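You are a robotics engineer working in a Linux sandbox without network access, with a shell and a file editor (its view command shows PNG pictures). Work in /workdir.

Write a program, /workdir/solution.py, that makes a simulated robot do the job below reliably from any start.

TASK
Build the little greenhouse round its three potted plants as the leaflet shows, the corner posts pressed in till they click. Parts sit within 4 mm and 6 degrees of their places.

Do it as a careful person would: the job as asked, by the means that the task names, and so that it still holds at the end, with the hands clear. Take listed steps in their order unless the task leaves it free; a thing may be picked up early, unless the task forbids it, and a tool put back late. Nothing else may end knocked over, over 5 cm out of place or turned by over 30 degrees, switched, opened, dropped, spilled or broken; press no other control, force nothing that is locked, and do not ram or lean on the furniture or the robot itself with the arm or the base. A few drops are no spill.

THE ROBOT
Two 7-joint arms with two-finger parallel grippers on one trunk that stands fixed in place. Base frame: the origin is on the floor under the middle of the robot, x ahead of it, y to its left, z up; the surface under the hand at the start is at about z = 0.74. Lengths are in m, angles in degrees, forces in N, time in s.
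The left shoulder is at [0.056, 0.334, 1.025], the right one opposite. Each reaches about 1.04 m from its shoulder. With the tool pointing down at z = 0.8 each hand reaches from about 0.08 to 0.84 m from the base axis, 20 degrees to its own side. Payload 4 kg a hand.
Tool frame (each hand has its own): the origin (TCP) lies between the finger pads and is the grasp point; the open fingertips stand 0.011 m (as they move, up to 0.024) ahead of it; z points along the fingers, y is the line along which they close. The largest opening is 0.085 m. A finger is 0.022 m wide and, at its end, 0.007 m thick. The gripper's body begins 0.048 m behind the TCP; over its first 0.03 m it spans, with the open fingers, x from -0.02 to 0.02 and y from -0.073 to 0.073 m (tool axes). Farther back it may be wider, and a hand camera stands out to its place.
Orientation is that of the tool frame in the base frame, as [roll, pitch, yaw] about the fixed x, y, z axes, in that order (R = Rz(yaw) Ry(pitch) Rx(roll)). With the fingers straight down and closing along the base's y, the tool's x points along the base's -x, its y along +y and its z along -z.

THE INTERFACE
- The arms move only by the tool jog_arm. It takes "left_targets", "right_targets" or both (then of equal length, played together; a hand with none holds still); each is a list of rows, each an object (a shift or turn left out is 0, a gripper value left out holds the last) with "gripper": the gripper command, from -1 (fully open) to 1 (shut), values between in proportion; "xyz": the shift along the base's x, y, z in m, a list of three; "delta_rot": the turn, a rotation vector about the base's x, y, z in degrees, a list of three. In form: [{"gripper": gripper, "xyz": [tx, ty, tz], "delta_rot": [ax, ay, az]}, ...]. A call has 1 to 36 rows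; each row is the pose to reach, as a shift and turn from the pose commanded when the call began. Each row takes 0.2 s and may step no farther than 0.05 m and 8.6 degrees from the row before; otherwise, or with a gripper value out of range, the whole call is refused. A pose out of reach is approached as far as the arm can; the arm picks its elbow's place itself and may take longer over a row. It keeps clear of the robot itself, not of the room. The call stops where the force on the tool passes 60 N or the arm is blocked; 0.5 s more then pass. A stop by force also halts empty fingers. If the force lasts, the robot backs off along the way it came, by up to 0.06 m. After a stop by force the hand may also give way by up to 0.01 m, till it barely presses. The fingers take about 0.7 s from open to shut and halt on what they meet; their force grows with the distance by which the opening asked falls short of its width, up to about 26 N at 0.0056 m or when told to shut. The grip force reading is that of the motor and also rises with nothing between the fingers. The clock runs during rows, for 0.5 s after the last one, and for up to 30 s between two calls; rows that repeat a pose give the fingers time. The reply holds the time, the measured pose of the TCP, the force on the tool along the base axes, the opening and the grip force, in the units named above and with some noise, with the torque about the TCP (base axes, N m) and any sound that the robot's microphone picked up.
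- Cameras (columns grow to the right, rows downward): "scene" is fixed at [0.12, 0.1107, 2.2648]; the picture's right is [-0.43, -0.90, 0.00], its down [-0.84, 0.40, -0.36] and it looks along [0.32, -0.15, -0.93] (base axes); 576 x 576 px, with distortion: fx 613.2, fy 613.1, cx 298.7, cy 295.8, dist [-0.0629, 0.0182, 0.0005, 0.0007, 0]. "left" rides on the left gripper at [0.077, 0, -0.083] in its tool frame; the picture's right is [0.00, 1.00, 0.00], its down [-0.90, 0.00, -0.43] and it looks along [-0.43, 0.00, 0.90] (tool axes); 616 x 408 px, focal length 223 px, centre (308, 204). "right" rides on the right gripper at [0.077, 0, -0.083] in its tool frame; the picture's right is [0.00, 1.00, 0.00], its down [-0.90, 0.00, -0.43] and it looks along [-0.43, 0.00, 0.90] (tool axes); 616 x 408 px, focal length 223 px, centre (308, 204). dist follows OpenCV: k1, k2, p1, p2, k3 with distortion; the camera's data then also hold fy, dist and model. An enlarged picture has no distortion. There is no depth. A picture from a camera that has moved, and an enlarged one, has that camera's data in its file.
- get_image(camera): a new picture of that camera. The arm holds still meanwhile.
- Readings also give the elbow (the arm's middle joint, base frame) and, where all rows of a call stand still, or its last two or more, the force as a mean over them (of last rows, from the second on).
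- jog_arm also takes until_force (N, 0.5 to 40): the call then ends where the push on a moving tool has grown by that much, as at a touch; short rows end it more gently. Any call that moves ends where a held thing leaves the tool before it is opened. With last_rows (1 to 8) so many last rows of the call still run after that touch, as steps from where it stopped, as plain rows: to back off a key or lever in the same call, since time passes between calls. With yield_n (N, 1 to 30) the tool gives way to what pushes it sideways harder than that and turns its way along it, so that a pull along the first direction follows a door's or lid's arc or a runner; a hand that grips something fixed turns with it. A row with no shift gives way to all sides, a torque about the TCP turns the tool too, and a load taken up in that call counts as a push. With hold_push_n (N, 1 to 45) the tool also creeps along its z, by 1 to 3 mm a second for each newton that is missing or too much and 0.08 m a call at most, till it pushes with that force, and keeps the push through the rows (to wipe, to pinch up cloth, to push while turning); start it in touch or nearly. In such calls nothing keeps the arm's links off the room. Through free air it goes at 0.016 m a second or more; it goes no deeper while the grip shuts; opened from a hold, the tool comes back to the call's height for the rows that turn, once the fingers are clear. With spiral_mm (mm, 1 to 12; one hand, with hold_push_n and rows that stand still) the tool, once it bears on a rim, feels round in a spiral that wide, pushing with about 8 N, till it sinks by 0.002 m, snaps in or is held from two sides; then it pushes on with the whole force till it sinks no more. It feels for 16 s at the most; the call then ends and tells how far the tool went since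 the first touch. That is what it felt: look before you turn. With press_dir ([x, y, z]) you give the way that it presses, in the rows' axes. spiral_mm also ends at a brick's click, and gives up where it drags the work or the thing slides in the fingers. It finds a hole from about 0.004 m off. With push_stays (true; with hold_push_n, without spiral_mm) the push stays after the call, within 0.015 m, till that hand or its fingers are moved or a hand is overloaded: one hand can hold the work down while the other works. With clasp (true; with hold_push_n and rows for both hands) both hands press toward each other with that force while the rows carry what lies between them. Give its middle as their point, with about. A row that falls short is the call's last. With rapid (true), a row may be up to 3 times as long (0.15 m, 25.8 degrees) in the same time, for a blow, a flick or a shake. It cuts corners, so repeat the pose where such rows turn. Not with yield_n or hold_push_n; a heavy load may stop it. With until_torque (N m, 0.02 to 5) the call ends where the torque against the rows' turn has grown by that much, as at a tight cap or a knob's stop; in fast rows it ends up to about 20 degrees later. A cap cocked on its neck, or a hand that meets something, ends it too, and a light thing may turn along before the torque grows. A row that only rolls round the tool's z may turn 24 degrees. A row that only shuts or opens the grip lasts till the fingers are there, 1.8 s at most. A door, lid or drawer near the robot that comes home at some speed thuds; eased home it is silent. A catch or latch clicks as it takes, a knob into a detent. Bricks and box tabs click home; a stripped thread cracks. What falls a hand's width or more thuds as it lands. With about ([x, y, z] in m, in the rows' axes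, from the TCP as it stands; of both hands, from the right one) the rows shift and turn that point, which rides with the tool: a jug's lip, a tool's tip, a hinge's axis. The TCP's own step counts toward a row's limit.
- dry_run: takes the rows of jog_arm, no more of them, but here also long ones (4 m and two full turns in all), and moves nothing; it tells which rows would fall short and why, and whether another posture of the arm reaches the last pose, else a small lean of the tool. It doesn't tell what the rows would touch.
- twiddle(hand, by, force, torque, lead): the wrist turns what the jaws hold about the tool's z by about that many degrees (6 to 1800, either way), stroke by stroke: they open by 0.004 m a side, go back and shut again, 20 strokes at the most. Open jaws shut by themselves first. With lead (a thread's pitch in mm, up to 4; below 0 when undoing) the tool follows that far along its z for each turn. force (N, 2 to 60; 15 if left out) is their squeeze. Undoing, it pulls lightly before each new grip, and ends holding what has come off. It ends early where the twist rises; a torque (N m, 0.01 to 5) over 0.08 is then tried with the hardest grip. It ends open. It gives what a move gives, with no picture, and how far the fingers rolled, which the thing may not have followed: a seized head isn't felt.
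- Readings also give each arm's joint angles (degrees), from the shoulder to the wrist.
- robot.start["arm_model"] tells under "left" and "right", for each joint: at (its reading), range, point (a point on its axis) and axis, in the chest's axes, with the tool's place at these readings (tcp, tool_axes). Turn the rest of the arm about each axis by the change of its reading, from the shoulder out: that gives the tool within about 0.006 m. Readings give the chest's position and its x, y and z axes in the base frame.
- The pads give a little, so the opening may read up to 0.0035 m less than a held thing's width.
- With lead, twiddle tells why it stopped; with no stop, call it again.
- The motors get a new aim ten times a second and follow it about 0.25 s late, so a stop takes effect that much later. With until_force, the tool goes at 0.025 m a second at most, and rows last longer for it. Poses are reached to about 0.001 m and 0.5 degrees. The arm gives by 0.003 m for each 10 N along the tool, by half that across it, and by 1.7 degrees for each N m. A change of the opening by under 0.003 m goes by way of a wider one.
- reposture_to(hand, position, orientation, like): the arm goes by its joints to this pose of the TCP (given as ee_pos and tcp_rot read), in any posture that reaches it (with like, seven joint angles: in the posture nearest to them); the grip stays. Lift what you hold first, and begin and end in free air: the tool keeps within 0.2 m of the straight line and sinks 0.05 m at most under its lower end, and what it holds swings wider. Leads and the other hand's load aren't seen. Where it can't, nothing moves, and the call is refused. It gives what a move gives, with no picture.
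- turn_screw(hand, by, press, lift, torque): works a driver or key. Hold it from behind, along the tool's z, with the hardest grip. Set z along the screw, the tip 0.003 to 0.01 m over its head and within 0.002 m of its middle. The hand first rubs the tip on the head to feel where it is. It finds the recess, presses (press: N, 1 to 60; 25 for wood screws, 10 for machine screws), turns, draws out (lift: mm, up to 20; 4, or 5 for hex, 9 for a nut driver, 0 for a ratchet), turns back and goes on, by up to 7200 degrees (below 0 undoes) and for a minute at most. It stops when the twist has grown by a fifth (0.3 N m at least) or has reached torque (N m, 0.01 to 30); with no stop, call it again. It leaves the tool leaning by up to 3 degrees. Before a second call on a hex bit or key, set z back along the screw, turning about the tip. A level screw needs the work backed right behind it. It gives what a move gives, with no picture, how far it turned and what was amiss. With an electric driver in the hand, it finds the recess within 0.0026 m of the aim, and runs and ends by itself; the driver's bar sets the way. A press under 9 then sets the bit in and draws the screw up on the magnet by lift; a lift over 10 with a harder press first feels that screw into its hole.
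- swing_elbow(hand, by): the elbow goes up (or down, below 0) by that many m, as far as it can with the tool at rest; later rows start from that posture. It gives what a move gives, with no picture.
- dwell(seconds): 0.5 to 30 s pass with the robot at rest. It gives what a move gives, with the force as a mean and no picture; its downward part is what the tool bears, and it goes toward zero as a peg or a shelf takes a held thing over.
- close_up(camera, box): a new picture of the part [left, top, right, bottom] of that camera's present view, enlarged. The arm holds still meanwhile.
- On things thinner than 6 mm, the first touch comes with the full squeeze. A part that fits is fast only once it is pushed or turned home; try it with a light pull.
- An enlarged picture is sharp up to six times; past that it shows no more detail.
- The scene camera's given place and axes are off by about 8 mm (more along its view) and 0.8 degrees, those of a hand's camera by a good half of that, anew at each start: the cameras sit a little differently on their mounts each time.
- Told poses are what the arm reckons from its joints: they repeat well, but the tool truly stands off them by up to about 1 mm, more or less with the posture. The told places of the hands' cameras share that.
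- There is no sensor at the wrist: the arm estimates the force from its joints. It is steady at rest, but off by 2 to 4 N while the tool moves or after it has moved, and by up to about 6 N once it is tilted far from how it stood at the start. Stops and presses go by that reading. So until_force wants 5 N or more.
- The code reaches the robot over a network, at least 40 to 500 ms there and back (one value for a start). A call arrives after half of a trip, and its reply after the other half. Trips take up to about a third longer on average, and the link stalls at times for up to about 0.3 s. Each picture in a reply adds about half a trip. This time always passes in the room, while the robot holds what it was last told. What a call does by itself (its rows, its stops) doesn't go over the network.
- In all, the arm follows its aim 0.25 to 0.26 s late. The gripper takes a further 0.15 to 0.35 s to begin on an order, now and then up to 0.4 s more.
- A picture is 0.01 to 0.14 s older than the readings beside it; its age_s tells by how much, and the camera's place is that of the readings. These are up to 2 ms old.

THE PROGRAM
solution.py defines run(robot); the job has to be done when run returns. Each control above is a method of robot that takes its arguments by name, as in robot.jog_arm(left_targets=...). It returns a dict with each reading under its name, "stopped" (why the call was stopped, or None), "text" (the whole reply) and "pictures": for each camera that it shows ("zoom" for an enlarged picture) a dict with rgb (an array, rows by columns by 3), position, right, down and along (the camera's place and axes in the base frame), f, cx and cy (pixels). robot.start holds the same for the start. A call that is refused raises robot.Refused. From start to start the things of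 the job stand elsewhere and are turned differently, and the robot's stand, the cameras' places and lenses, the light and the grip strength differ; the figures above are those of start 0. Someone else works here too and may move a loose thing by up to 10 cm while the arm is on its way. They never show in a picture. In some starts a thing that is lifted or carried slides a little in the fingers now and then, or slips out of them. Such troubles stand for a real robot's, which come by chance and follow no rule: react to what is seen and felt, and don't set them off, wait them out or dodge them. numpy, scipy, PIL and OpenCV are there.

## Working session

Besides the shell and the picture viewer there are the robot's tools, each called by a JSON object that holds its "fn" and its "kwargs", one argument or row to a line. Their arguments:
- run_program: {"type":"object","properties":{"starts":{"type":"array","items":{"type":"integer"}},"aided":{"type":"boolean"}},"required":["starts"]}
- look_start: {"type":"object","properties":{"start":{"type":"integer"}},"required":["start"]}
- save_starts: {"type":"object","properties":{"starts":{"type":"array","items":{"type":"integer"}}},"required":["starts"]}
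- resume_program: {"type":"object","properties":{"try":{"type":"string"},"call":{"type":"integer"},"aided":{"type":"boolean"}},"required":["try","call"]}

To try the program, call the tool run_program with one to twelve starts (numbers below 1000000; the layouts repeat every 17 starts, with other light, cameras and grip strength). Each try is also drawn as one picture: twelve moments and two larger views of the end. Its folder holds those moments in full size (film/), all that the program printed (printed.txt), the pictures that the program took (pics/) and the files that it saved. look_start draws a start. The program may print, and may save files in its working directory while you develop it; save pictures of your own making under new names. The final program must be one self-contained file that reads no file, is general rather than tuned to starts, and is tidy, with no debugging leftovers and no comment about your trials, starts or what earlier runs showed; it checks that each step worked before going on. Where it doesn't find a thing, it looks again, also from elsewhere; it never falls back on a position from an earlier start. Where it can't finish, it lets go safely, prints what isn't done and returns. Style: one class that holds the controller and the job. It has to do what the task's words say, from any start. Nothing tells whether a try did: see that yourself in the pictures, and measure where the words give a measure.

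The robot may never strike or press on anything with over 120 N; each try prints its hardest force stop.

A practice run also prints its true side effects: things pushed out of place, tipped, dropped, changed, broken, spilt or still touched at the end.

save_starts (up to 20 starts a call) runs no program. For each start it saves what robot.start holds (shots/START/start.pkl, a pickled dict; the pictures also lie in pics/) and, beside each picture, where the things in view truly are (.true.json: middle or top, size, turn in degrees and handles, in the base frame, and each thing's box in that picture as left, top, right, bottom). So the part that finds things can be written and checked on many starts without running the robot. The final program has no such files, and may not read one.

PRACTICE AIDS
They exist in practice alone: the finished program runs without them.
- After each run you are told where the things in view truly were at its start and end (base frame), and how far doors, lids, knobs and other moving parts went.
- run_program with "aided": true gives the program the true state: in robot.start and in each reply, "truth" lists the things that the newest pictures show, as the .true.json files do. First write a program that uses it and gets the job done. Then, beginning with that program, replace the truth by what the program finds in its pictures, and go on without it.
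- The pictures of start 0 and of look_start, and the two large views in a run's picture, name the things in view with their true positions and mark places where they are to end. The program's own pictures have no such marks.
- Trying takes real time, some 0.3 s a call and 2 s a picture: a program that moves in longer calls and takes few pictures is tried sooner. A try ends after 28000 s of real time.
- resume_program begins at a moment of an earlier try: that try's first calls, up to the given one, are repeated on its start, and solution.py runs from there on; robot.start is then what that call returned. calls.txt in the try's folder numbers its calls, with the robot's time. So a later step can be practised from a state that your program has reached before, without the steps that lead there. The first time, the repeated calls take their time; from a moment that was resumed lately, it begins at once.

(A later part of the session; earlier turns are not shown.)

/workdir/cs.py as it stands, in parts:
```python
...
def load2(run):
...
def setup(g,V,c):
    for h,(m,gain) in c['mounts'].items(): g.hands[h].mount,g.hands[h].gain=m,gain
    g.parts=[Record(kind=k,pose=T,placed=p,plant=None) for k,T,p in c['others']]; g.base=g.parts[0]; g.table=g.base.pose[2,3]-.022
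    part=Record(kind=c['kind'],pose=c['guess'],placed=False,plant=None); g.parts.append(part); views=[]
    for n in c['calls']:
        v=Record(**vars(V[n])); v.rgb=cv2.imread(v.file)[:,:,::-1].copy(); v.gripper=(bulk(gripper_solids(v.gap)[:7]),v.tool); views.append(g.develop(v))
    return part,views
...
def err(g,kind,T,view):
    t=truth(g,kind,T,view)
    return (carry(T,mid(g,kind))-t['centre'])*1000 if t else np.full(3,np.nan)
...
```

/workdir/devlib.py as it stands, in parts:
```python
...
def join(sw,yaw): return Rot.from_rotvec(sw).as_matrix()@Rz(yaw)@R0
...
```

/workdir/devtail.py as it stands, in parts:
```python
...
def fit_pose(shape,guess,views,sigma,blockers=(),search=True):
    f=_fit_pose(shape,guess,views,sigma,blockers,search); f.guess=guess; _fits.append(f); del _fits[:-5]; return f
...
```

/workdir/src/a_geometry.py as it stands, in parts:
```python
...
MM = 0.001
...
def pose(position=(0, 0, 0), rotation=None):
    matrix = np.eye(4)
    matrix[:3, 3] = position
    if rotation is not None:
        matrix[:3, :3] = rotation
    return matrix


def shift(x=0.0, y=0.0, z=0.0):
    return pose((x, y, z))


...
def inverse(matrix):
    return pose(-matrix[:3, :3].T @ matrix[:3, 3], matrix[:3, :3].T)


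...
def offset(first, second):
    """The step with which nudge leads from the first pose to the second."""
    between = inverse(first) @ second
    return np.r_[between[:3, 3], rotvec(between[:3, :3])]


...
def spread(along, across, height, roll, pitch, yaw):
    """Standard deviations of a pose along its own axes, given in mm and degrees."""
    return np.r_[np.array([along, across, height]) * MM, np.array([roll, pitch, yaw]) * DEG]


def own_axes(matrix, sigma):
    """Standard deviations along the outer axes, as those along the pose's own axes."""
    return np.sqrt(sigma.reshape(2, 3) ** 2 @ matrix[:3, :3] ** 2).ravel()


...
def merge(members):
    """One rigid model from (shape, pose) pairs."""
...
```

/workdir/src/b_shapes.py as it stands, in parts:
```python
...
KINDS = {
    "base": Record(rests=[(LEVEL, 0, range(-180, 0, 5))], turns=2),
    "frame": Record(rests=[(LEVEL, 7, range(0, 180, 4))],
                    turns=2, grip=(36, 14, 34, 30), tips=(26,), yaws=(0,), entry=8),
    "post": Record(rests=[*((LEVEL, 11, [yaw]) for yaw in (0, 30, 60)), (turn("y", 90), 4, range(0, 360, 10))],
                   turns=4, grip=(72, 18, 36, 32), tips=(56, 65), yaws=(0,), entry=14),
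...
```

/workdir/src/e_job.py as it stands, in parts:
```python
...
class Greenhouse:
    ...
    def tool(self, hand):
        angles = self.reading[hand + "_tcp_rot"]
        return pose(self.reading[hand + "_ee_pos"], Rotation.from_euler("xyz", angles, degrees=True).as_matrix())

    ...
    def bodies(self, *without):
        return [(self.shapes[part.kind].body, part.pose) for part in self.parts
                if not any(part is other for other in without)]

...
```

```bash
cd /workdir && sed -n 420,600p src/e_job.py; cat devtail.py; cat rep.py; cat cs.py; cat t10.py; cat t9.py
```

```text
                first = second and self.transfer(part, part.pose, stage, limit - DETOUR_COST - second.cost)
                if first:
                    best, limit, first.final = first, DETOUR_COST + first.cost + second.cost, False
        if not best:
            raise Setback("no hand can take it to its place")
        return best

    # ------------------------------------------------------------ taking and placing

    def measure(self, part, views, sigma, yaws=(0,)):
        """Brings a part's pose up to date from close pictures."""
        fits = [self.fit(part, part.pose @ turn("z", yaw), views, sigma) for yaw in yaws]
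        fit = max(fits, key=lambda fit: fit.quality)
        if fit.quality < 0.35:
            raise Setback("it is not where it was expected")
        part.pose = fit.pose

    def take(self, hand, part, grasp):
        """Finds a loose part from close by, grips it and lifts it."""
        state, (_, width, gap, _) = self.hands[hand], KINDS[part.kind].grip
        self.travel(hand, part.pose @ grasp @ HOVER @ ASIDE, gap * MM, then=part.pose @ grasp)
        first = self.look_at(hand, part, 0.025)
        self.measure(part, [first], own_axes(part.pose, spread(4, 4, 3, 1.5, 1.5, 8 if part.kind == "post" else 3)),
                     (0, -30, 30) if part.kind == "post" else (0,))
        self.move(hand, part.pose @ grasp @ HOVER, part.pose @ grasp @ shift(z=-0.065))
        if self.move(hand, part.pose @ grasp, stride=0.005, until_force=8):
            raise Setback("the fingers met something on their way to it")
        second, sigma = self.look_at(hand, part), spread(1.5, 1.5, 1.5, 1, 1, 2)
        seen_first = part.pose
        self.measure(part, [second], sigma)
        if close(seen_first, part.pose, 2.5 * MM, 5):
            self.measure(part, [first, second], sigma)
        self.move(hand, part.pose @ grasp, stride=0.005)
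        self.jog(hand, [state.goal], gap=0)
        state.load, state.origin = part, part.pose
        state.hold = centred(inverse(self.tool(hand)) @ part.pose, part.kind)
        if not -4.5 < self.gap(hand) / MM - width < 2.5:
            raise Setback("the fingers did not close on it")
        if self.move(hand, shift(z=0.03) @ state.goal, stride=0.006):
            raise Setback("it could not be lifted")

    def aim(self, hand, seat, place):
        """Looks at the part in the hand and at its seat. Gives the tool's pose that brings them together."""
        state, part = self.hands[hand], self.hands[hand].load
        support, corners = next(other for other in self.parts if other.kind == seat.on), self.shapes[part.kind].corners
        view = self.look(hand, np.vstack([carry(state.goal @ state.hold, corners), carry(place, corners)]), 0.03)
        part.pose = view.tool @ state.hold
        self.measure(part, [view], own_axes(state.hold, spread(2.5, 0.4, 2.5, 0.4, 2, 0.4)))
        state.hold = inverse(view.tool) @ part.pose
        fixed = [support] + [other for other in self.parts if other.placed and other.kind == "post" and seat.on == "base"]
        site = merge([(self.shapes[other.kind], inverse(support.pose) @ other.pose) for other in fixed])
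        fit = fit_pose(site, support.pose, [view], spread(1, 1, 0.7, 0.15, 0.15, 0.3), self.bodies(*fixed))
        if fit.quality > 0.3:
            place = fit.pose @ inverse(support.pose) @ place
        return place @ inverse(state.hold)

    def press(self, hand, home, kind):
        """Lowers the part in the hand into its seat. Says whether it went home."""
        self.sounds = ""
        for force in (8, 16, 26) if kind == "post" else (8, 13):
            self.move(hand, shift(z=-(force + 2) * MM) @ home, stride=0.0025, until_force=force)
            short = (self.tool(hand) - home)[2, 3] / MM
            done = "snap" in self.sounds if kind == "post" else short < 2
            if done or short > KINDS[kind].entry - 5:
                break
        self.relieve(hand)
        return done

    def relieve(self, hand):
        """Takes the downward push off the tool."""
        goal = self.hands[hand].goal
        if (self.tool(hand) - goal)[2, 3] > 0.5 * MM:
            self.move(hand, shift(z=(self.tool(hand) - goal)[2, 3]) @ goal)

    def put(self, hand, seat, place):
        """Carries the part in the hand to its seat and sets it in."""
        state, above = self.hands[hand], shift(z=(KINDS[seat.kind].entry + 10) * MM)
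        home = place @ inverse(state.hold)
        self.travel(hand, above @ home, then=home)
        for _ in range(4):
            for _ in range(3):
                home, before = self.aim(hand, seat, place), state.goal
                self.move(hand, above @ home)
                if close(before, state.goal, 1.5 * MM, 1):
                    break
            if self.press(hand, home, seat.kind):
                return
            self.move(hand, above @ home, stride=0.01)
        raise Setback("it did not go into its seat")

    def set_down(self, hand, place):
        """Lowers the part in the hand at a place till it rests, and lets go."""
        there = place @ inverse(self.hands[hand].hold)
        self.travel(hand, shift(z=0.03) @ there, then=there)
        self.move(hand, shift(z=-0.015) @ there, stride=0.0025, until_force=7)
        self.relieve(hand)
        self.release(hand)

    def release(self, hand):
        """Opens the fingers and takes them up and away."""
        state, part = self.hands[hand], self.hands[hand].load
        self.jog(hand, [state.goal] * 2, gap=KINDS[part.kind].grip[3] * MM)
        part.pose, state.load = self.tool(hand) @ state.hold, None
        self.move(hand, shift(z=0.06) @ state.goal, stride=0.012)

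    def inspect(self, hand, part, place):
        """Checks that a part which has been let go sits in its place."""
        self.move(hand, self.hands[hand].goal @ shift(z=-0.03) @ ASIDE)
        part.pose = place
        self.measure(part, [self.look_at(hand, part)], spread(2, 2, 2, 2, 2, 2))
        middle = self.shapes[part.kind].corners.mean(axis=0)
        if not close(place @ pose(middle), part.pose @ pose(middle), 3.5 * MM, 4):
            raise Setback("it does not sit right")

    # ------------------------------------------------------------ the job

    def advance(self, seat):
        """Makes the next transfer toward filling a seat."""
        plan = self.plan(seat)
        hand, part = plan.hand, plan.part
        part.pose = plan.start
        self.take(hand, part, plan.grasp)
        if not plan.final:
            return self.set_down(hand, plan.end)
        self.put(hand, seat, plan.end)
        self.release(hand)
        self.inspect(hand, part, plan.end)
        part.pose, part.placed, seat.part = plan.end, True, part

    def holding(self, hand):
        part = self.hands[hand].load
        return part is not None and self.gap(hand) > 0.4 * KINDS[part.kind].grip[1] * MM

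    def recover(self):
        """After a setback: puts back what a hand still holds and brings both hands up, empty."""
        for hand, state in self.hands.items():
            if self.holding(hand):
                with suppress(Setback):
                    self.set_down(hand, state.origin)
            if state.load:
                self.release(hand)
            if state.goal[2, 3] < self.table + 0.2:
                self.move(hand, shift(z=0.08) @ state.goal, stride=0.016)

    def build(self):
        """Fills the seats in the leaflet's order, looking over the table anew after each setback."""
        surveyed = False
        for seat in self.seats:
            setbacks = 0
            while not seat.part and setbacks < PATIENCE:
                try:
                    if not surveyed:
                        self.survey()
                        surveyed = True
                    self.advance(seat)
                except Setback as setback:
                    print(f"{seat.name}: {setback}")
                    setbacks, surveyed = setbacks + 1, False
                    self.recover()
            if not seat.part:
                break
        for hand in self.hands:
            with suppress(Setback):
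                self.travel(hand, PARKED[hand])
        undone = [seat.name for seat in self.seats if not seat.part]
        print("Not done: " + ", ".join(undone) if undone else "The greenhouse is built.")


def run(robot):
    Greenhouse(robot).build()


# ---- dev
import pickle,time,builtins
_out=open('dev.txt','w')
def dprint(*a): builtins.print(*a,file=_out,flush=True)
class Rec:
    def __init__(s,robot): s._r=robot; s.start=robot.start; s.Refused=robot.Refused; s.log=[]; s.t0=time.time()
    def __getattr__(s,name):
        def call(**kw):
            try: r=getattr(s._r,name)(**kw)
            except s.Refused as e: s.log.append((name,kw,str(e))); dprint('  REFUSED',name,e); raise
            s.log.append((name,kw,{**r,'pictures':{k:{a:b for a,b in p.items() if a!='rgb'} for k,p in r['pictures'].items()}}))
            x=[l for l in r['text'].split('\n') if not l.startswith(('left_','right_','chest','time_s')) and 'joints allow' not in l] if name!='close_up' else []
            if x or name not in('jog_arm','close_up'): dprint(f'  #{len(s.log)} t={r.get("time_s")}',name,x)
            return r
        return call
    def save(s): pickle.dump((s.start,s.log),open('log.pkl','wb')); dprint('real time',round(time.time()-s.t0))
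_K={'potted ruby houseleek':'pot','potted white ghost plant':'pot','potted golden sedum':'pot','long wall pane':'long pane','short wall pane':'short pane','roof frame':'frame','roof pane':'roof pane','ridge cap':'cap','corner post':'post','slate base':'base'}
np.set_printoptions(precision=1,suppress=True,linewidth=200)
_S=np.array([1000]*3+[57.3]*3)
_fit_pose=fit_pose
_fits=[]
def fit_pose(shape,guess,views,sigma,blockers=(),search=True):
    f=_fit_pose(shape,guess,views,sigma,blockers,search); f.guess=guess; _fits.append(f); del _fits[:-5]; return f
class Dev(Greenhouse):
    def tag(s): return f'#{len(s.robot.log)} t={s.reading["time_s"]:.0f}'
    def look(s,hand,points,margin=.015):
        v=super().look(hand,points,margin); v.call=len(s.robot.log); v.truth=s.robot.log[-1][2].get('truth'); v.track=offset(s.hands[hand].goal,v.tool)*_S; return v
    def err(s,part,view):
        T=view.truth or []
        if isinstance(T,dict): T=[t for x in T.values() for t in x]
        c=s.shapes[part.kind].corners; m=carry(part.pose,(c.min(0)+c.max(0))/2)
        t=min([t for t in T if _K.get(t['name'])==part.kind],key=lambda t:np.linalg.norm(m-t['centre']),default=None)
        if not t: return ''
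        per=360/KINDS[part.kind].turns
        return f"err {(m-t['centre'])*1000} yaw {(heading(part.pose)-t['yaw']+per/2)%per-per/2 if part.kind!='pot' else 0:.1f} tilt {tilt(part.pose):.1f}/{t['tilt']}"
    def measure(s,part,views,sigma,yaws=(0,)):
        before=part.pose; who=sys._getframe(1).f_code.co_name
        s.robot.cases.append(dict(who=who,kind=part.kind,guess=before,sigma=sigma,yaws=yaws,calls=[v.call for v in views],others=[(p.kind,p.pose,p.placed) for p in s.parts if p is not part],mounts={h:(x.mount,x.gain) for h,x in s.hands.items()}))
        try: super().measure(part,views,sigma,yaws)
        finally: dprint(f'  {who} #{views[-1].call} n{len(views)} q {max(f.quality for f in _fits[-len(yaws):]):.2f} step {offset(before,part.pose)*_S} {s.err(part,views[-1])} track {views[-1].track}')
    def aim(s,hand,seat,place):
        h=super().aim(hand,seat,place); f=_fits[-1]; dprint(f'    site q {f.quality:.2f} {offset(f.guess,f.pose)*_S} gap {s.gap(hand)*1000:.1f}'); return h
    def plan(s,seat):
        p=super().plan(seat); dprint(f'{s.tag()} {seat.name}: {p.hand} cost {p.cost:.1f} lean {tilt(p.grasp@DOWN):.0f} yaw {swing_and_yaw(p.start@p.grasp)[1]:.0f}>{swing_and_yaw(p.end@p.grasp)[1]:.0f} from {p.start[:3,3]*1000} {"" if p.final else "STAGE"}'); return p
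    def relieve(s,hand):
        if hasattr(s,'home'): dprint(f'    rest {(s.tool(hand)-s.home)[:3,3]*1000} F {s.reading[hand+"_wrist_force"]} {s.sounds}'); del s.home
        super().relieve(hand)
    def press(s,hand,home,kind): s.home=home; return super().press(hand,home,kind)
    def survey(s):
        super().survey(); dprint(s.tag(),'survey',' '.join(f'{p.kind}{(p.pose[:3,3]*1000).round().astype(int)}' for p in s.parts if not p.placed))
    def recover(s): dprint(s.tag(),'SETBACK',sys.exc_info()[1]); super().recover()
import sys
def run(robot):
    robot=Rec(robot); robot.cases=[]
    try: Dev(robot).build()
    finally: robot.save(); pickle.dump(robot.cases,open('cases.pkl','wb'))
# compact report of dev.txt files: only what is unusual
import sys,re,glob,numpy as np
def arr(s): return np.array([float(x) for x in s.split()])
for d in sorted(x for a in sys.argv[1:] for x in glob.glob('runs/'+a)):
    print('==',d[5:],open(d+'/dev.txt').read().split('\n')[-2]); head=None; rp=0
    for l in open(d+'/dev.txt'):
        l=re.sub(' +',' ',l.rstrip()); odd=False
        if re.match(r'#\d+ t=\d+ [\w ]+: ',l): head=l; odd='STAGE' in l
        elif 'survey' in l: continue
        elif 'reposture_to []' in l: rp+=1
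        elif re.match(r' (take|aim|inspect|watch)',l):
            m=re.search(r'q ([\d.]+) step \[(.*?)\]',l); e=re.search(r'err \[(.*?)\] yaw (\S+) tilt (\S+)/(\S+)',l)
            st=arr(m[2]); odd=float(m[1])<.5 or np.abs(st[:3]).max()>3 or np.abs(st[3:]).max()>2.5
            if e: odd|=np.abs(arr(e[1])*[1,1,.6]).max()>2 or abs(float(e[2]))>1.5 or abs(float(e[3])-float(e[4]))>2
            l=l.split(' track')[0]
        elif l.startswith(' site'): odd=float(l.split()[2])<.5
        elif l.startswith(' rest'): odd=np.abs(arr(re.search(r'\[(.*?)\]',l)[1])).max()>2
        elif 'jog_arm' in l:
            x=re.sub(r'"stopped in row \d+ \(\w+ hand\): the force on the tool changed.*?got"','',l); x=x.replace("'heard: snap'",'').split('jog_arm')[1].strip(' [],')
            odd=bool(x); l=l[:230]
        elif not l.startswith('real'): odd=True
        if odd:
            if head: print(head)
            if l!=head: print(l)
            head=None
    print('   repostures',rp)
# replay of recorded measure cases
import os; os.environ['OMP_NUM_THREADS']=os.environ['OPENBLAS_NUM_THREADS']='1'
from rp import *
cv2.setNumThreads(1)
def load2(run):
    d=f'/workdir/runs/{run}'; start,log=pickle.load(open(d+'/log.pkl','rb'))[:2]
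    g=Greenhouse(Record(start=start)); files=sorted(glob.glob(d+'/pics/*_zoom.png'),key=lambda f:int(f.split('/')[-1].split('_')[0])); V={}
    for i,(n,k,r) in enumerate(log):
        if not isinstance(r,dict): continue
        if n=='close_up':
            f=files.pop(0); h=k['camera']; P=r['pictures']['zoom']; tool=g.tool(h)
            V[i+1]=Record(hand=h,tool=tool,gap=g.gap(h),focal=P['f'],centre=np.array([P['cx'],P['cy']]),call=i+1,file=f,truth=r.get('truth'))
        elif 'left_ee_pos' in r: g.reading=r
    return g,V,pickle.load(open(d+'/cases.pkl','rb')),log
def setup(g,V,c):
    for h,(m,gain) in c['mounts'].items(): g.hands[h].mount,g.hands[h].gain=m,gain
    g.parts=[Record(kind=k,pose=T,placed=p,plant=None) for k,T,p in c['others']]; g.base=g.parts[0]; g.table=g.base.pose[2,3]-.022
    part=Record(kind=c['kind'],pose=c['guess'],placed=False,plant=None); g.parts.append(part); views=[]
    for n in c['calls']:
        v=Record(**vars(V[n])); v.rgb=cv2.imread(v.file)[:,:,::-1].copy(); v.gripper=(bulk(gripper_solids(v.gap)[:7]),v.tool); views.append(g.develop(v))
    return part,views
def mid(g,kind): c=g.shapes[kind].corners; return (c.min(0)+c.max(0))/2
def truth(g,kind,T,view):
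    L=view.truth or []
    if isinstance(L,dict): L=[t for x in L.values() for t in x]
    m=carry(T,mid(g,kind))
    return min([t for t in L if KIND.get(t['name'])==kind],key=lambda t:np.linalg.norm(m-t['centre']),default=None)
def err(g,kind,T,view):
    t=truth(g,kind,T,view)
    return (carry(T,mid(g,kind))-t['centre'])*1000 if t else np.full(3,np.nan)
def crop(im,v,pts,k,w=300,h=400):
    px=project(v,pts); m=np.clip((px.min(0)+px.max(0))/2*k,(w/2,h/2),(616*k-w/2,408*k-h/2)).astype(int)
    return im[m[1]-h//2:m[1]+h//2,m[0]-w//2:m[0]+w//2]
from cs import *
ims=[]
for a in sys.argv[1:]:
    run,n=a.split(':'); g,V,C,log=load2(run); c=[c for c in C if c['calls'][-1]==int(n)][0]; part,views=setup(g,V,c); v=views[-1]
    e=err(g,part.kind,part.pose,v); T=shift(0,0,-e[2]/1000)@part.pose; print(a,e,round(v.focal))
    k=4; sh=g.shapes[part.kind]
    ims.append(crop(draw(v,[(sh,T)],k=k),v,carry(T,sh.corners),k,400,800))
tile(ims,len(ims),'v/a.png')
# offline planner test on true layouts
from t3 import *
def world(s):
    start=pickle.load(open(f'shots/{s}/start.pkl','rb')); g=Greenhouse(Record(start=start)); L=layout(s)
    post=np.mean([t['centre'] for t in L if t['name']=='corner post'],0)
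    bx=round((post[0]-.108-.575)/.05)*.05+.575; by=round((post[1]-.295+.015)/.05)*.05-.015
    g.base=Record(kind='base',pose=shift(bx,by,.762)@turn('z',-90),placed=True,plant=None); g.parts=[g.base]
    for t in L:
        k=KIND.get(t['name'])
        if k and k!='base':
            c=g.shapes[k].corners; mid=(c.min(0)+c.max(0))/2; R=turn('z',t['yaw'])
            if t['tilt']>30: R=R@(turn('y',80.3) if k=='pot' else turn('x',49))
            g.parts.append(Record(kind=k,pose=pose(t['centre'])@R@pose(-mid),placed=False,plant=t['name'][7:] if k=='pot' else None))
    f=f'v/parts{s}.pkl'
    if os.path.exists(f):
        for k,T,pl in pickle.load(open(f,'rb')):
            for p in g.parts:
                if p.kind==k and p.plant==pl and tilt(T)>30: p.pose=T
    return g
def one(s):
    g=world(s); out=[]; t=time.time()
    for seat in g.seats:
      while not seat.part:
        try: p=g.plan(seat)
        except Setback as e:
            out.append(f'{seat.name}: FAIL'); p=Record(part=[q for q in g.parts if q.kind==seat.kind and not q.placed and q.plant==seat.plant][0],end=g.seat_pose(seat),final=True)
        else:
            a,b=p.start@p.grasp,p.end@p.grasp
            if p.cost>6 or not p.final or tilt(p.start)>20: out.append(f"{seat.name} {p.hand[0].upper()}{p.cost:.0f}({tilt(p.grasp@DOWN):.0f}) y{swing_and_yaw(a)[1]:.0f}>{swing_and_yaw(b)[1]:.0f} t{tilt(a@DOWN):.0f}>{tilt(b@DOWN):.0f}"+('' if p.final else f' STAGE {p.end[:3,3]}')+';')
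        p.part.pose=p.end
        if p.final: p.part.placed=True; seat.part=p.part
    return f'{s} {g.base.pose[:2,3]} {time.time()-t:.0f}s '+' '.join(out)
if __name__=='__main__':
    from multiprocessing import Pool
    for r in Pool(2).imap(one,[int(a) for a in sys.argv[1:]] or range(17)): print(r,flush=True)
```

```bash
cd /workdir && ls runs | tail -8; python3 rep.py '009*'; cat t11.py; cat rp.py | head -60
```

```text
008_start27
008_start28
008_start29
008_start30
008_start31
009_start3
009_start4
009_start5
== 009_start3 real time 1527
#125 t=247 far right post: left cost 0.2 lean 12 yaw 0>0 from [733.4 290.4 764.4]
 rest [-0.1 -0.3 2.8] F [-0.2, 0.7, 1.7] heard: snap
#148 t=284 far left post: left cost 0.2 lean 12 yaw -0>0 from [733.1 350.5 765. ]
 rest [ 0.6 -0. 3.2] F [0.6, 0.6, 0.2] heard: snap
#194 t=359 near left post: left cost 0.2 lean 12 yaw 0>0 from [733. 410.5 765.1]
 aim #207 n1 q 0.47 step [ 0.5 -0. 1.5 0.1 -0.6 -0. ] err [ 1.3 -0.1 3.4] yaw 0.2 tilt 0.5/0
 aim #210 n1 q 0.46 step [ 0.1 0. 0.3 0.2 -0.1 0. ] err [0.9 0.2 3.3] yaw 0.3 tilt 0.2/1
 rest [-0.1 -0.3 3.5] F [2.6, -0.9, 0.3] heard: snap
   repostures 3
== 009_start4 real time 2120
#216 t=392 right wall pane: left cost 1.3 lean 22 yaw 90>-0 from [580.2 209.1 747.8]
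 aim #229 n1 q 0.29 step [0. 0. 0. 0. 0. 0.] err [ 1. -0.2 10.2] yaw 0.0 tilt 0.1/0
#229 t=417 SETBACK it is not where it was expected
#331 t=627 near wall pane: left cost 0.9 lean 0 yaw 90>90 from [632. 279. 748.4]
 aim #345 n1 q 0.63 step [-1.8 -0.2 -0.8 0.4 -1.3 -0.3] err [ 0.7 -4.2 15.2] yaw -0.3 tilt 1.1/0
 aim #348 n1 q 0.69 step [ 0. -0. -0.1 0. -0. -0. ] err [ 0.1 -3.5 15.2] yaw -0.3 tilt 0.2/1
 rest [ 0.3 -1.8 15.5] F [1.4, -3.4, 2.8]
 aim #355 n1 q 0.65 step [-0.3 0. -0.3 -0. -0.1 -0.1] err [ 0. -2.7 14.9] yaw -0.2 tilt 0.4/2
 rest [ -0.7 -0.4 110.1] F [1.5, -1.3, 0.6]
 aim #360 n1 q 0.82 step [ 0.1 0.1 -0.2 -0.1 0. -0.1] err [-0. -2.6 14.9] yaw -0.3 tilt 0.4/2
 rest [ 0.2 -1.9 106.8] F [0.6, -4.2, -1.7]
 aim #365 n1 q 0.71 step [ 0.3 -0. -0. 0.1 0.1 0.2] err [ 0.8 -3.8 15. ] yaw 0.2 tilt 0.7/2
 rest [ -0.7 -4.2 107.2] F [0.7, -1.3, 0.9]
#368 t=693 SETBACK it did not go into its seat
#403 t=742 near wall pane: left cost 0.9 lean 0 yaw 90>90 from [629.4 282.7 747.8]
 rest [ 0.1 -0.6 -2.7] F [0.8, -0.8, -0.7]
#467 t=868 near roof pane: right cost 3.0 lean 37 yaw -0>-0 from [515.7 279.6 755.7]
#472 t=880 SETBACK the fingers met something on their way to it
#525 t=965 ridge cap: right cost 1.9 lean 12 yaw 90>90 from [451.6 279.9 761.3]
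 aim #541 n1 q 0.74 step [-0. 0.1 -0.2 0. 0.1 0.1] err [ 0.4 -0.2 -3.5] yaw 0.3 tilt 0.6/1
 rest [-0.8 0.6 -2.6] F [-0.9, -0.8, 0.3]
   repostures 4
== 009_start5 real time 1431
#124 t=206 far right post: left cost 0.2 lean 12 yaw -0>-0 from [682.7 291. 764.4]
 aim #138 n1 q 0.45 step [ 0.9 -0.3 1.2 0. -1. -0.1] err [ 0.4 -0.5 3.6] yaw -0.1 tilt 1.3/1
 aim #141 n1 q 0.56 step [ 0.3 -0. 1.4 0.1 -0.3 0. ] err [ 0.8 -0.4 4. ] yaw -0.1 tilt 0.6/1
 rest [-0.1 -0.8 4. ] F [1.7, 0.2, -0.2] heard: snap
#194 t=303 near left post: left cost 0.2 lean 0 yaw 0>-0 from [682.7 471.4 764.5]
 rest [-0.5 2. 14.7] F [-0.1, 0.3, 0.2]
#369 t=581 ridge cap: left cost 1.5 lean 12 yaw 90>-90 from [401.1 381.3 761.8]
 rest [ 0.3 -0.3 2.4] F [-2.1, 1.2, 1.3]
   repostures 3
from cs import *
for run in sys.argv[1:]:
    g,V,C,log=load2(run); c=C[0]; setup(g,V,c); shape=g.shapes['base']; names=list(g.hands); S=[]
    for n in sorted(V)[:20]:
        v=V[n]; v.rgb=cv2.imread(v.file)[:,:,::-1].copy(); v.gripper=(bulk(gripper_solids(v.gap)[:7]),v.tool); g.develop(v)
        f=fit_pose(shape,g.base.pose,[v],spread(3,3,5,.6,.6,1))
        m=f.matches[0]; good=(m.weight>.1)&(np.abs(m.offset)<1.2)
        if f.quality>.7 and good.sum()>100: S.append((v,m.points[good],m.pixels[good]+m.normals[good]*m.offset[good,None],m.normals[good],n>sorted(V)[11]))
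    for use_all in (0,1):
      for fs in (1e-6,.03):
        sigma=np.r_[np.tile(spread(8,8,12,1,1,1),2),spread(20,20,10,.05,.05,5),fs,fs]
        def misses(x):
            st=x[:18].reshape(3,6); out=[x/sigma]
            for v,pts,px,nn,cal in S:
                if not(cal or use_all): continue
                i=names.index(v.hand); t=Record(camera=v.tool@nudge(g.hands[v.hand].mount,st[i]),focal=v.focal*(1+x[18+i]),centre=v.centre)
                out.append(((project(t,carry(nudge(g.base.pose,st[2]),pts))-px)*nn).sum(1)*5/np.sqrt(len(pts)))
            return np.concatenate(out)
        r=least_squares(misses,np.zeros(20),x_scale=sigma); x=r.x
        print(run,use_all,len(S),'cost',round(r.cost,1),'L',(x[:3]*1e3).round(1),'R',(x[6:9]*1e3).round(1),'base',(x[12:15]*1e3).round(1),round(g.base.pose[2,3]*1e3,1),'f%',(x[18:]*100).round(2))
# replay helpers (dev only)
import glob,pickle,time,json,sys,re
exec(''.join(open(f).read() for f in sorted(glob.glob('/workdir/src/*.py'))))
np.set_printoptions(precision=3,suppress=True,linewidth=200)
KIND={'potted ruby houseleek':'pot','potted white ghost plant':'pot','potted golden sedum':'pot','long wall pane':'long pane','short wall pane':'short pane','roof frame':'frame','roof pane':'roof pane','ridge cap':'cap','corner post':'post','slate base':'base'}
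def load(run):
    d=f'/workdir/runs/{run}'; start,log=pickle.load(open(d+'/log.pkl','rb'))[:2]
    g=Greenhouse(Record(start=start)); files=sorted(glob.glob(d+'/pics/*_zoom.png')); views=[]; truth=[]
    for i,(n,k,r) in enumerate(log):
        if not isinstance(r,dict): continue
        truth+=[r.get('truth') or []]
        if n=='close_up':
            f=files.pop(0); h=k['camera']
            if h=='scene': continue
            P=r['pictures']['zoom']; tool=g.tool(h)
            views.append(Record(hand=h,tool=tool,gap=g.gap(h),focal=P['f'],centre=np.array([P['cx'],P['cy']]),rgb=cv2.imread(f)[:,:,::-1].copy(),call=i+1,file=f,truth=r.get('truth'),gripper=(bulk(gripper_solids(g.gap(h))[:7]),tool)))
        elif 'left_ee_pos' in r: g.reading=r
    return g,[g.develop(v) for v in views],log
def things(start,log):
    """first sighting of every thing"""
    out=[]
    for T in [start.get('truth') or []]+[r.get('truth') or [] for n,k,r in log if isinstance(r,dict)]:
        if isinstance(T,dict): T=[t for x in T.values() for t in x]
        for t in T:
            if t['name'] in KIND and not any(o['name']==t['name'] and np.linalg.norm(np.subtract(o['centre'],t['centre']))<.01 for o in out): out.append(t)
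    return out
def draw(v,items,blockers=(),k=2):
    im=cv2.resize(np.clip(v.image,0,255).astype('u1')[:,:,::-1].copy(),None,fx=k,fy=k)
    for sh,T in items:
        m=match_edges(sh,T,v,blockers,2)
        for u,o,w,ol in zip(m.pixels,m.offset,m.weight,m.outline):
            c=((0,255,0) if ol else (255,255,0)) if w>.1 and abs(o)<1.2 else ((0,0,255) if ol else (255,0,255))
            p=((u+.5)*k-.5).round().astype(int).tolist()
            if k<2: im[p[1],p[0]]=c
            else: cv2.circle(im,tuple(p),1,c,-1)
    return im
def tile(ims,cols,fn,scale=1):
    while len(ims)%cols: ims=ims+[ims[0]*0]
    im=np.vstack([np.hstack(ims[i:i+cols]) for i in range(0,len(ims),cols)]); cv2.imwrite(fn,cv2.resize(im,None,fx=scale,fy=scale,interpolation=cv2.INTER_AREA))
def show(T): return f"{(T[:3,3]*1000).round(1)} rpy {Rotation.from_matrix(T[:3,:3]).as_euler('xyz',degrees=True).round(2)}"
```

```bash
cd /workdir && cat > t12.py <<'EOF'
from cs import *
def hyp(g,part,v):
    pivot=shift(z=KINDS[part.kind].grip[0]*MM); shape=merge([(g.shapes[part.kind],inverse(pivot))]); hold=inverse(v.tool)@part.pose
    wall=KINDS[part.kind].entry>100; out=[]
    for slide in range(0,26,5):
        guess=shift(z=-slide*MM)@part.pose@pivot
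        sig=own_axes(hold,spread(1,.4,1,.4,.7 if wall else 2,.4))
        sig[:3]=np.hypot(own_axes(hold,spread(*((.6,.4,.6) if wall else (1.5,.4,1.5)),0,0,0))[:3],own_axes(guess,spread(0,0,2 if slide else 1,0,0,0))[:3])
        f=fit_pose(shape,guess,[v],sig,g.bodies(part)); m=f.matches[0]
        sc=np.sum(m.weight*np.exp(-(m.offset/.8)**2)*m.outline)/max(m.outline.sum(),20)
        out.append((slide,f.quality,sc,f.pose@inverse(pivot)))
    return out
def one(run):
    g,V,C,log=load2(run); R=[]
    for c in C:
        if c['who']!='aim': continue
        part,views=setup(g,V,c); v=views[-1]; o=hyp(g,part,v)
        b=max(o,key=lambda x:x[1]-.05*(x[0]>0)); b2=max(o,key=lambda x:x[2]-.03*(x[0]>0))
        R.append(f"{v.call} {part.kind[:7]:7} e0 {err(g,part.kind,part.pose,v)[2]:4.1f} q "+' '.join(f'{x[1]*100:2.0f}' for x in o)+' s '+' '.join(f'{x[2]*100:2.0f}' for x in o)+f" {b[0]} {b2[0]} {err(g,part.kind,b2[3],v).round(1)}")
    return run+'\n'+'\n'.join(R)
if __name__=='__main__':
    from multiprocessing import Pool
    for r in Pool(2).imap(one,sys.argv[1:]): print(r)
EOF
time python3 t12.py 009_start4 009_start5
```

```text
009_start4
75 pot     e0 -0.3 q 95 93 87 58 51 39 s 46 44 40 20 17 10 0 0 [-0.4 -0.8 -0.4]
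96 pot     e0 -1.3 q 89 87 80 58 31 37 s 39 39 33 17  7  7 0 0 [ 0.   0.1 -0.8]
116 pot     e0 -1.8 q 87 90 83 38 35 39 s 40 38 34 10  8  7 0 0 [ 0.7 -0.4 -1.3]
137 post    e0  0.3 q 74 74 67 41 45 35 s 30 31 26 13 13  6 0 0 [ 0.4  0.  -0.9]
140 post    e0 -1.5 q 64 67 59 44 47 48 s 25 25 21 12 12  9 0 0 [ 0.1  0.1 -1.9]
160 post    e0  0.4 q 88 84 54 52 59 53 s 38 38 21 20 22 13 0 0 [-0.2 -0.1 -0.8]
163 post    e0 -1.4 q 88 84 47 50 53 56 s 39 37 18 13 17 22 0 0 [-0.5 -0.2 -1.6]
183 post    e0 -0.3 q 88 86 54 44 61 62 s 44 45 20 18 22 21 0 0 [-0.5 -0.2 -1.8]
186 post    e0 -2.2 q 86 84 58 57 64 52 s 43 42 19 16 20 20 0 0 [-0.7 -0.  -2.2]
206 post    e0 -0.4 q 86 84 53 53 60 49 s 42 43 23 15 18 12 0 0 [-0.1  0.2 -1.8]
209 post    e0 -1.3 q 86 86 46 42 44 52 s 41 40 16 13 15 20 0 0 [-1.   0.  -1.5]
229 short p e0 10.2 q 30 42 60 63 100 70 s 15 30 52 55 66 68 20 25 [  1.1   0.  -14.5]
278 short p e0 -1.2 q 90 72 63 63 63 40 s 62 66 62 57 50 26 0 5 [ 0.9  0.1 -6.1]
301 short p e0 -1.0 q 93 99 64 57 57 57 s 62 52 41 32 23 17 5 0 [-0.1 -0.1 -1.2]
323 long pa e0 -1.4 q 91 95 95 69 69 69 s 60 55 60 54 53 46 0 0 [ 0.5 -0.1 -1.5]
345 long pa e0 16.0 q 36 28 64 94 70 64 s 29 21 38 64 67 66 15 20 [ 0.1 -1.1 -3.9]
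348 long pa e0 15.3 q 71 64 60 64 63 63 s 42 40 39 52 62 63 0 25 [-0.6 -3.5 -8.9]
355 long pa e0 15.2 q 62 64 64 64 63 56 s 41 45 43 52 52 47 0 20 [-0.6 -2.3 -4.4]
360 long pa e0 15.1 q 71 77 64 63 63 63 s 47 51 46 59 65 67 5 25 [-0.5 -2.8 -9.4]
365 long pa e0 15.0 q 62 60 55 64 63 63 s 44 41 46 46 53 53 0 20 [ 0.3 -4.1 -4.6]
416 long pa e0 -2.1 q 95 65 65 65 65 64 s 67 64 65 62 48 32 0 0 [-0.2 -0.1 -1.8]
438 frame   e0 -0.8 q 95 95 97 49 35 48 s 56 55 54 15 10 13 0 0 [-0.2 -0.4 -0.6]
460 roof pa e0 -1.6 q 95 93 74 68 46 38 s 50 50 36 33 15 24 0 0 [ 0.8 -0.6 -1.6]
518 roof pa e0 -1.2 q 87 88 40 40 45 27 s 49 49 25 24 21  4 0 0 [-0.   0.1 -1.2]
538 cap     e0 -3.4 q 78 80 84 43  8 41 s 31 33 28  6  2 11 10 0 [ 0.1 -0.6 -3.3]
541 cap     e0 -3.4 q 74 64 72 72 40 45 s 32 28 27 22  6 11 0 0 [ 0.4 -0.2 -3.5]
009_start5
76 pot     e0 -0.2 q 94 91 81 51 48 21 s 49 48 42 20 16  8 0 0 [ 0.3 -0.5  0.1]
96 pot     e0 -0.8 q 89 87 81 36 22 22 s 45 44 41 19  6  6 0 0 [ 0.4  0.3 -0.6]
117 pot     e0 -0.3 q 88 86 80 18 24 30 s 45 43 39  9  6  6 0 0 [0.  0.9 0.1]
138 post    e0  2.4 q 45 60 47 39 27 53 s 33 31 19 16 11 23 5 0 [ 0.2 -0.5  3.5]
141 post    e0  2.6 q 45 53 60 38 32 37 s 34 33 27 17 14 16 10 0 [ 0.8 -0.3  2.8]
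161 post    e0  1.4 q 83 81 38 63 54 57 s 37 35 20 22 20 13 0 0 [0.9 0.4 0.5]
164 post    e0 -0.6 q 78 75 49 62 58 48 s 38 35 19 26 23 15 0 0 [ 0.7  0.  -0.8]
184 post    e0  2.1 q 78 67 67 64 60 52 s 35 31 25 28 26 19 0 0 [ 1.5 -0.3  0.6]
187 post    e0  0.5 q 72 64 54 60 58 44 s 32 28 22 29 28 19 0 0 [ 1.2 -0.6  0.5]
207 post    e0  1.6 q 75 71 64 53 52 48 s 35 35 24 30 28 24 0 0 [ 1.6 -0.4  0.8]
212 post    e0  0.8 q 53 75 54 60 56 49 s 35 36 24 32 31 24 5 0 [ 0.3 -0.1  1.9]
232 short p e0 -1.0 q 80 70 71 73 80 67 s 45 36 31 29 33 27 0 0 [-0.6  0.2 -0.1]
253 short p e0 -1.4 q 77 78 71 72 77 69 s 39 41 43 46 36 31 0 15 [  0.   -0.5 -16.3]
275 long pa e0 -1.4 q 90 64 64 64 64 64 s 47 50 55 52 49 51 0 10 [  0.    0.4 -11.3]
278 long pa e0 -1.8 q 87 64 64 64 64 64 s 49 53 52 48 45 50 0 5 [ 0.4  0.1 -6.9]
299 long pa e0 -0.6 q 83 64 64 64 64 64 s 48 56 51 49 43 45 0 5 [ 0.7  0.2 -5.7]
321 frame   e0  0.3 q 95 95 95 42 46 41 s 56 55 55 14 11 12 0 0 [-0.5  0.5  0.5]
342 roof pa e0  0.2 q 90 88 62 61 45 43 s 51 51 34 29 17 23 0 0 [ 0.9 -0.3  0.3]
362 roof pa e0  0.2 q 90 89 40 32 37 12 s 50 50 31 28 27  3 0 0 [ 0.3 -0.1 -0.2]
385 cap     e0  3.2 q 74 52 68 70 41 17 s 29 31 33 29 12  5 0 10 [ 0.3 -1.8 -5.2]
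391 cap     e0  2.7 q 83 80 88 59 41 56 s 34 36 31 28 14 12 10 0 [0.4 0.8 2.3]
real	0m3.985s
user	0m7.020s
sys	0m0.090s
```

```bash
cd /workdir && cat > t12.py <<'EOF'
from cs import *
def hyp(g,part,v):
    pivot=shift(z=KINDS[part.kind].grip[0]*MM); shape=merge([(g.shapes[part.kind],inverse(pivot))]); hold=inverse(v.tool)@part.pose
    wall=KINDS[part.kind].entry>100; out=[]
    for slide in range(0,26,5):
        guess=shift(z=-slide*MM)@part.pose@pivot
        sig=spread(.2,.4,2,.4,.15,.4)
        f=fit_pose(shape,guess,[v],sig,g.bodies(part)); m=f.matches[0]
        sc=np.sum(m.weight*np.exp(-(m.offset/.8)**2)*m.outline)/max(m.outline.sum(),20)
        out.append((slide,f.quality,sc,f.pose@inverse(pivot),offset(guess,f.pose)))
    return out
def one(run):
    g,V,C,log=load2(run); R=[]; last=None
    for c in C:
        if c['who']!='aim': last=None; continue
        if 'pane' not in c['kind'] or 'roof' in c['kind']: continue
        part,views=setup(g,V,c); v=views[-1]
        if last is None: last=inverse(v.tool)@part.pose
        part.pose=v.tool@last
        o=hyp(g,part,v)
        b=max(o,key=lambda x:x[1]-.05*(x[0]>0))
        R.append(f"{v.call} {part.kind[:7]:7} e0 {err(g,part.kind,part.pose,v).round(1)} q "+' '.join(f'{x[1]*100:2.0f}' for x in o)+f" {b[0]} {err(g,part.kind,b[3],v).round(1)} {(b[4]*[1e3,1e3,1e3,57,57,57]).round(1)}")
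    return run+'\n'+'\n'.join(R)
if __name__=='__main__':
    from multiprocessing import Pool
    for r in Pool(2).imap(one,sys.argv[1:]): print(r)
EOF
time python3 t12.py 009_start3 009_start4 009_start5; python3 t10.py 009_start4:229 009_start4:345 009_start5:253 009_start5:275
```

```text
009_start3
232 short p e0 [ 0.5 -0.1  0.3] q 95 95 90 90 71 67 0 [ 0.5 -0.1  0.3] [ 0.  -0.  -0.   0.   0.   0.2]
253 short p e0 [-0.4 -0.2 -0.3] q 97 97 89 89 72 65 0 [-0.4 -0.4 -0. ] [-0.  -0.2  0.2  0.1  0.  -0.2]
274 long pa e0 [-0.2 -0.  -0.1] q 95 66 66 88 95 94 0 [-0.3 -0.   0.1] [ 0.  -0.1  0.2  0.1 -0.   0.2]
295 long pa e0 [ 0.4 -0.  -0.5] q 95 64 87 64 87 70 0 [ 0.5 -0.1 -0.2] [ 0.  -0.   0.3  0.1 -0.   0. ]
009_start4
229 short p e0 [ 1.  -0.2 10.2] q 30 42 60 63 100 70 20 [ 1.  -0.1 -9.7] [-0.   0.1  0.  -0.   0.  -0.1]
278 short p e0 [ 0.8  0.  -1.2] q 90 89 63 63 63 50 0 [ 0.8 -0.1 -1.7] [-0.  -0.1 -0.6  0.1  0.  -0.3]
301 short p e0 [-0. -0. -1.] q 93 99 64 57 57 48 5 [-0.1 -0.1 -6. ] [-0.  -0.1  0.  -0.1  0.   0. ]
323 long pa e0 [ 0.5 -0.1 -1.4] q 91 95 95 69 69 69 0 [ 0.5 -0.1 -1.5] [ 0.  -0.  -0.1  0.   0.   0. ]
345 long pa e0 [ 0.1 -1.3 16. ] q 36 28 59 94 64 64 15 [ 0.2 -1.4 -0.4] [-0.  -0.2 -1.4  0.2  0.  -0.2]
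348 long pa e0 [-0.5 -0.6 16.1] q 43 28 64 64 70 64 20 [-0.5 -0.6 -3.5] [ 0.  -0.1  0.4  0.1 -0.  -0.2]
355 long pa e0 [-0.6  0.4 16.1] q 50 48 62 64 90 64 20 [-0.6  0.4 -4.6] [-0.  -0.1 -0.7  0.1  0.  -0.3]
360 long pa e0 [-0.5  0.3 16.2] q 43 58 56 64 90 64 20 [-0.4  0.3 -4.5] [-0.  -0.2 -0.7  0.2  0.  -0.2]
365 long pa e0 [ 0.3 -1.2 16.4] q 47 35 59 79 90 64 20 [ 0.4 -1.1 -3.2] [ 0.  -0.1  0.4  0.1 -0.  -0.2]
416 long pa e0 [ 0.  -0.6 -2.1] q 94 65 65 65 65 64 0 [-0.2 -0.6 -1.9] [ 0.   0.1  0.1  0.3 -0.  -0.1]
009_start5
232 short p e0 [-0.3  0.3 -1. ] q 84 70 71 74 80 67 0 [-0.3  0.2  0.3] [ 0.  -0.2  1.3  0.1  0.  -0.1]
253 short p e0 [ 0.  -0.2 -1.4] q 77 80 71 72 77 72 0 [ 0.  -0.4 -1.1] [ 0.  -0.2  0.4  0.   0.  -0.1]
275 long pa e0 [-0.2  0.3 -1.4] q 90 64 64 64 64 64 0 [ 0.   0.3 -2. ] [-0.  -0.2 -0.6  0.   0.  -0.2]
278 long pa e0 [ 0.2  0.1 -1.6] q 87 64 64 64 64 64 0 [ 0.4  0.1 -2.1] [-0.  -0.2 -0.6  0.   0.  -0.3]
299 long pa e0 [ 0.4  0.2 -0.6] q 83 64 64 64 64 64 0 [ 0.6  0.1 -0.8] [-0.  -0.2 -0.2  0.   0.  -0.2]
009_start4:229 [ 0.996 -0.234 10.234] 286
009_start4:345 [ 0.127 -1.336 15.999] 223
009_start5:253 [ 0.048 -0.236 -1.419] 282
009_start5:275 [-0.196  0.343 -1.378] 223
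real	0m1.579s
user	0m2.551s
sys	0m0.118s
```

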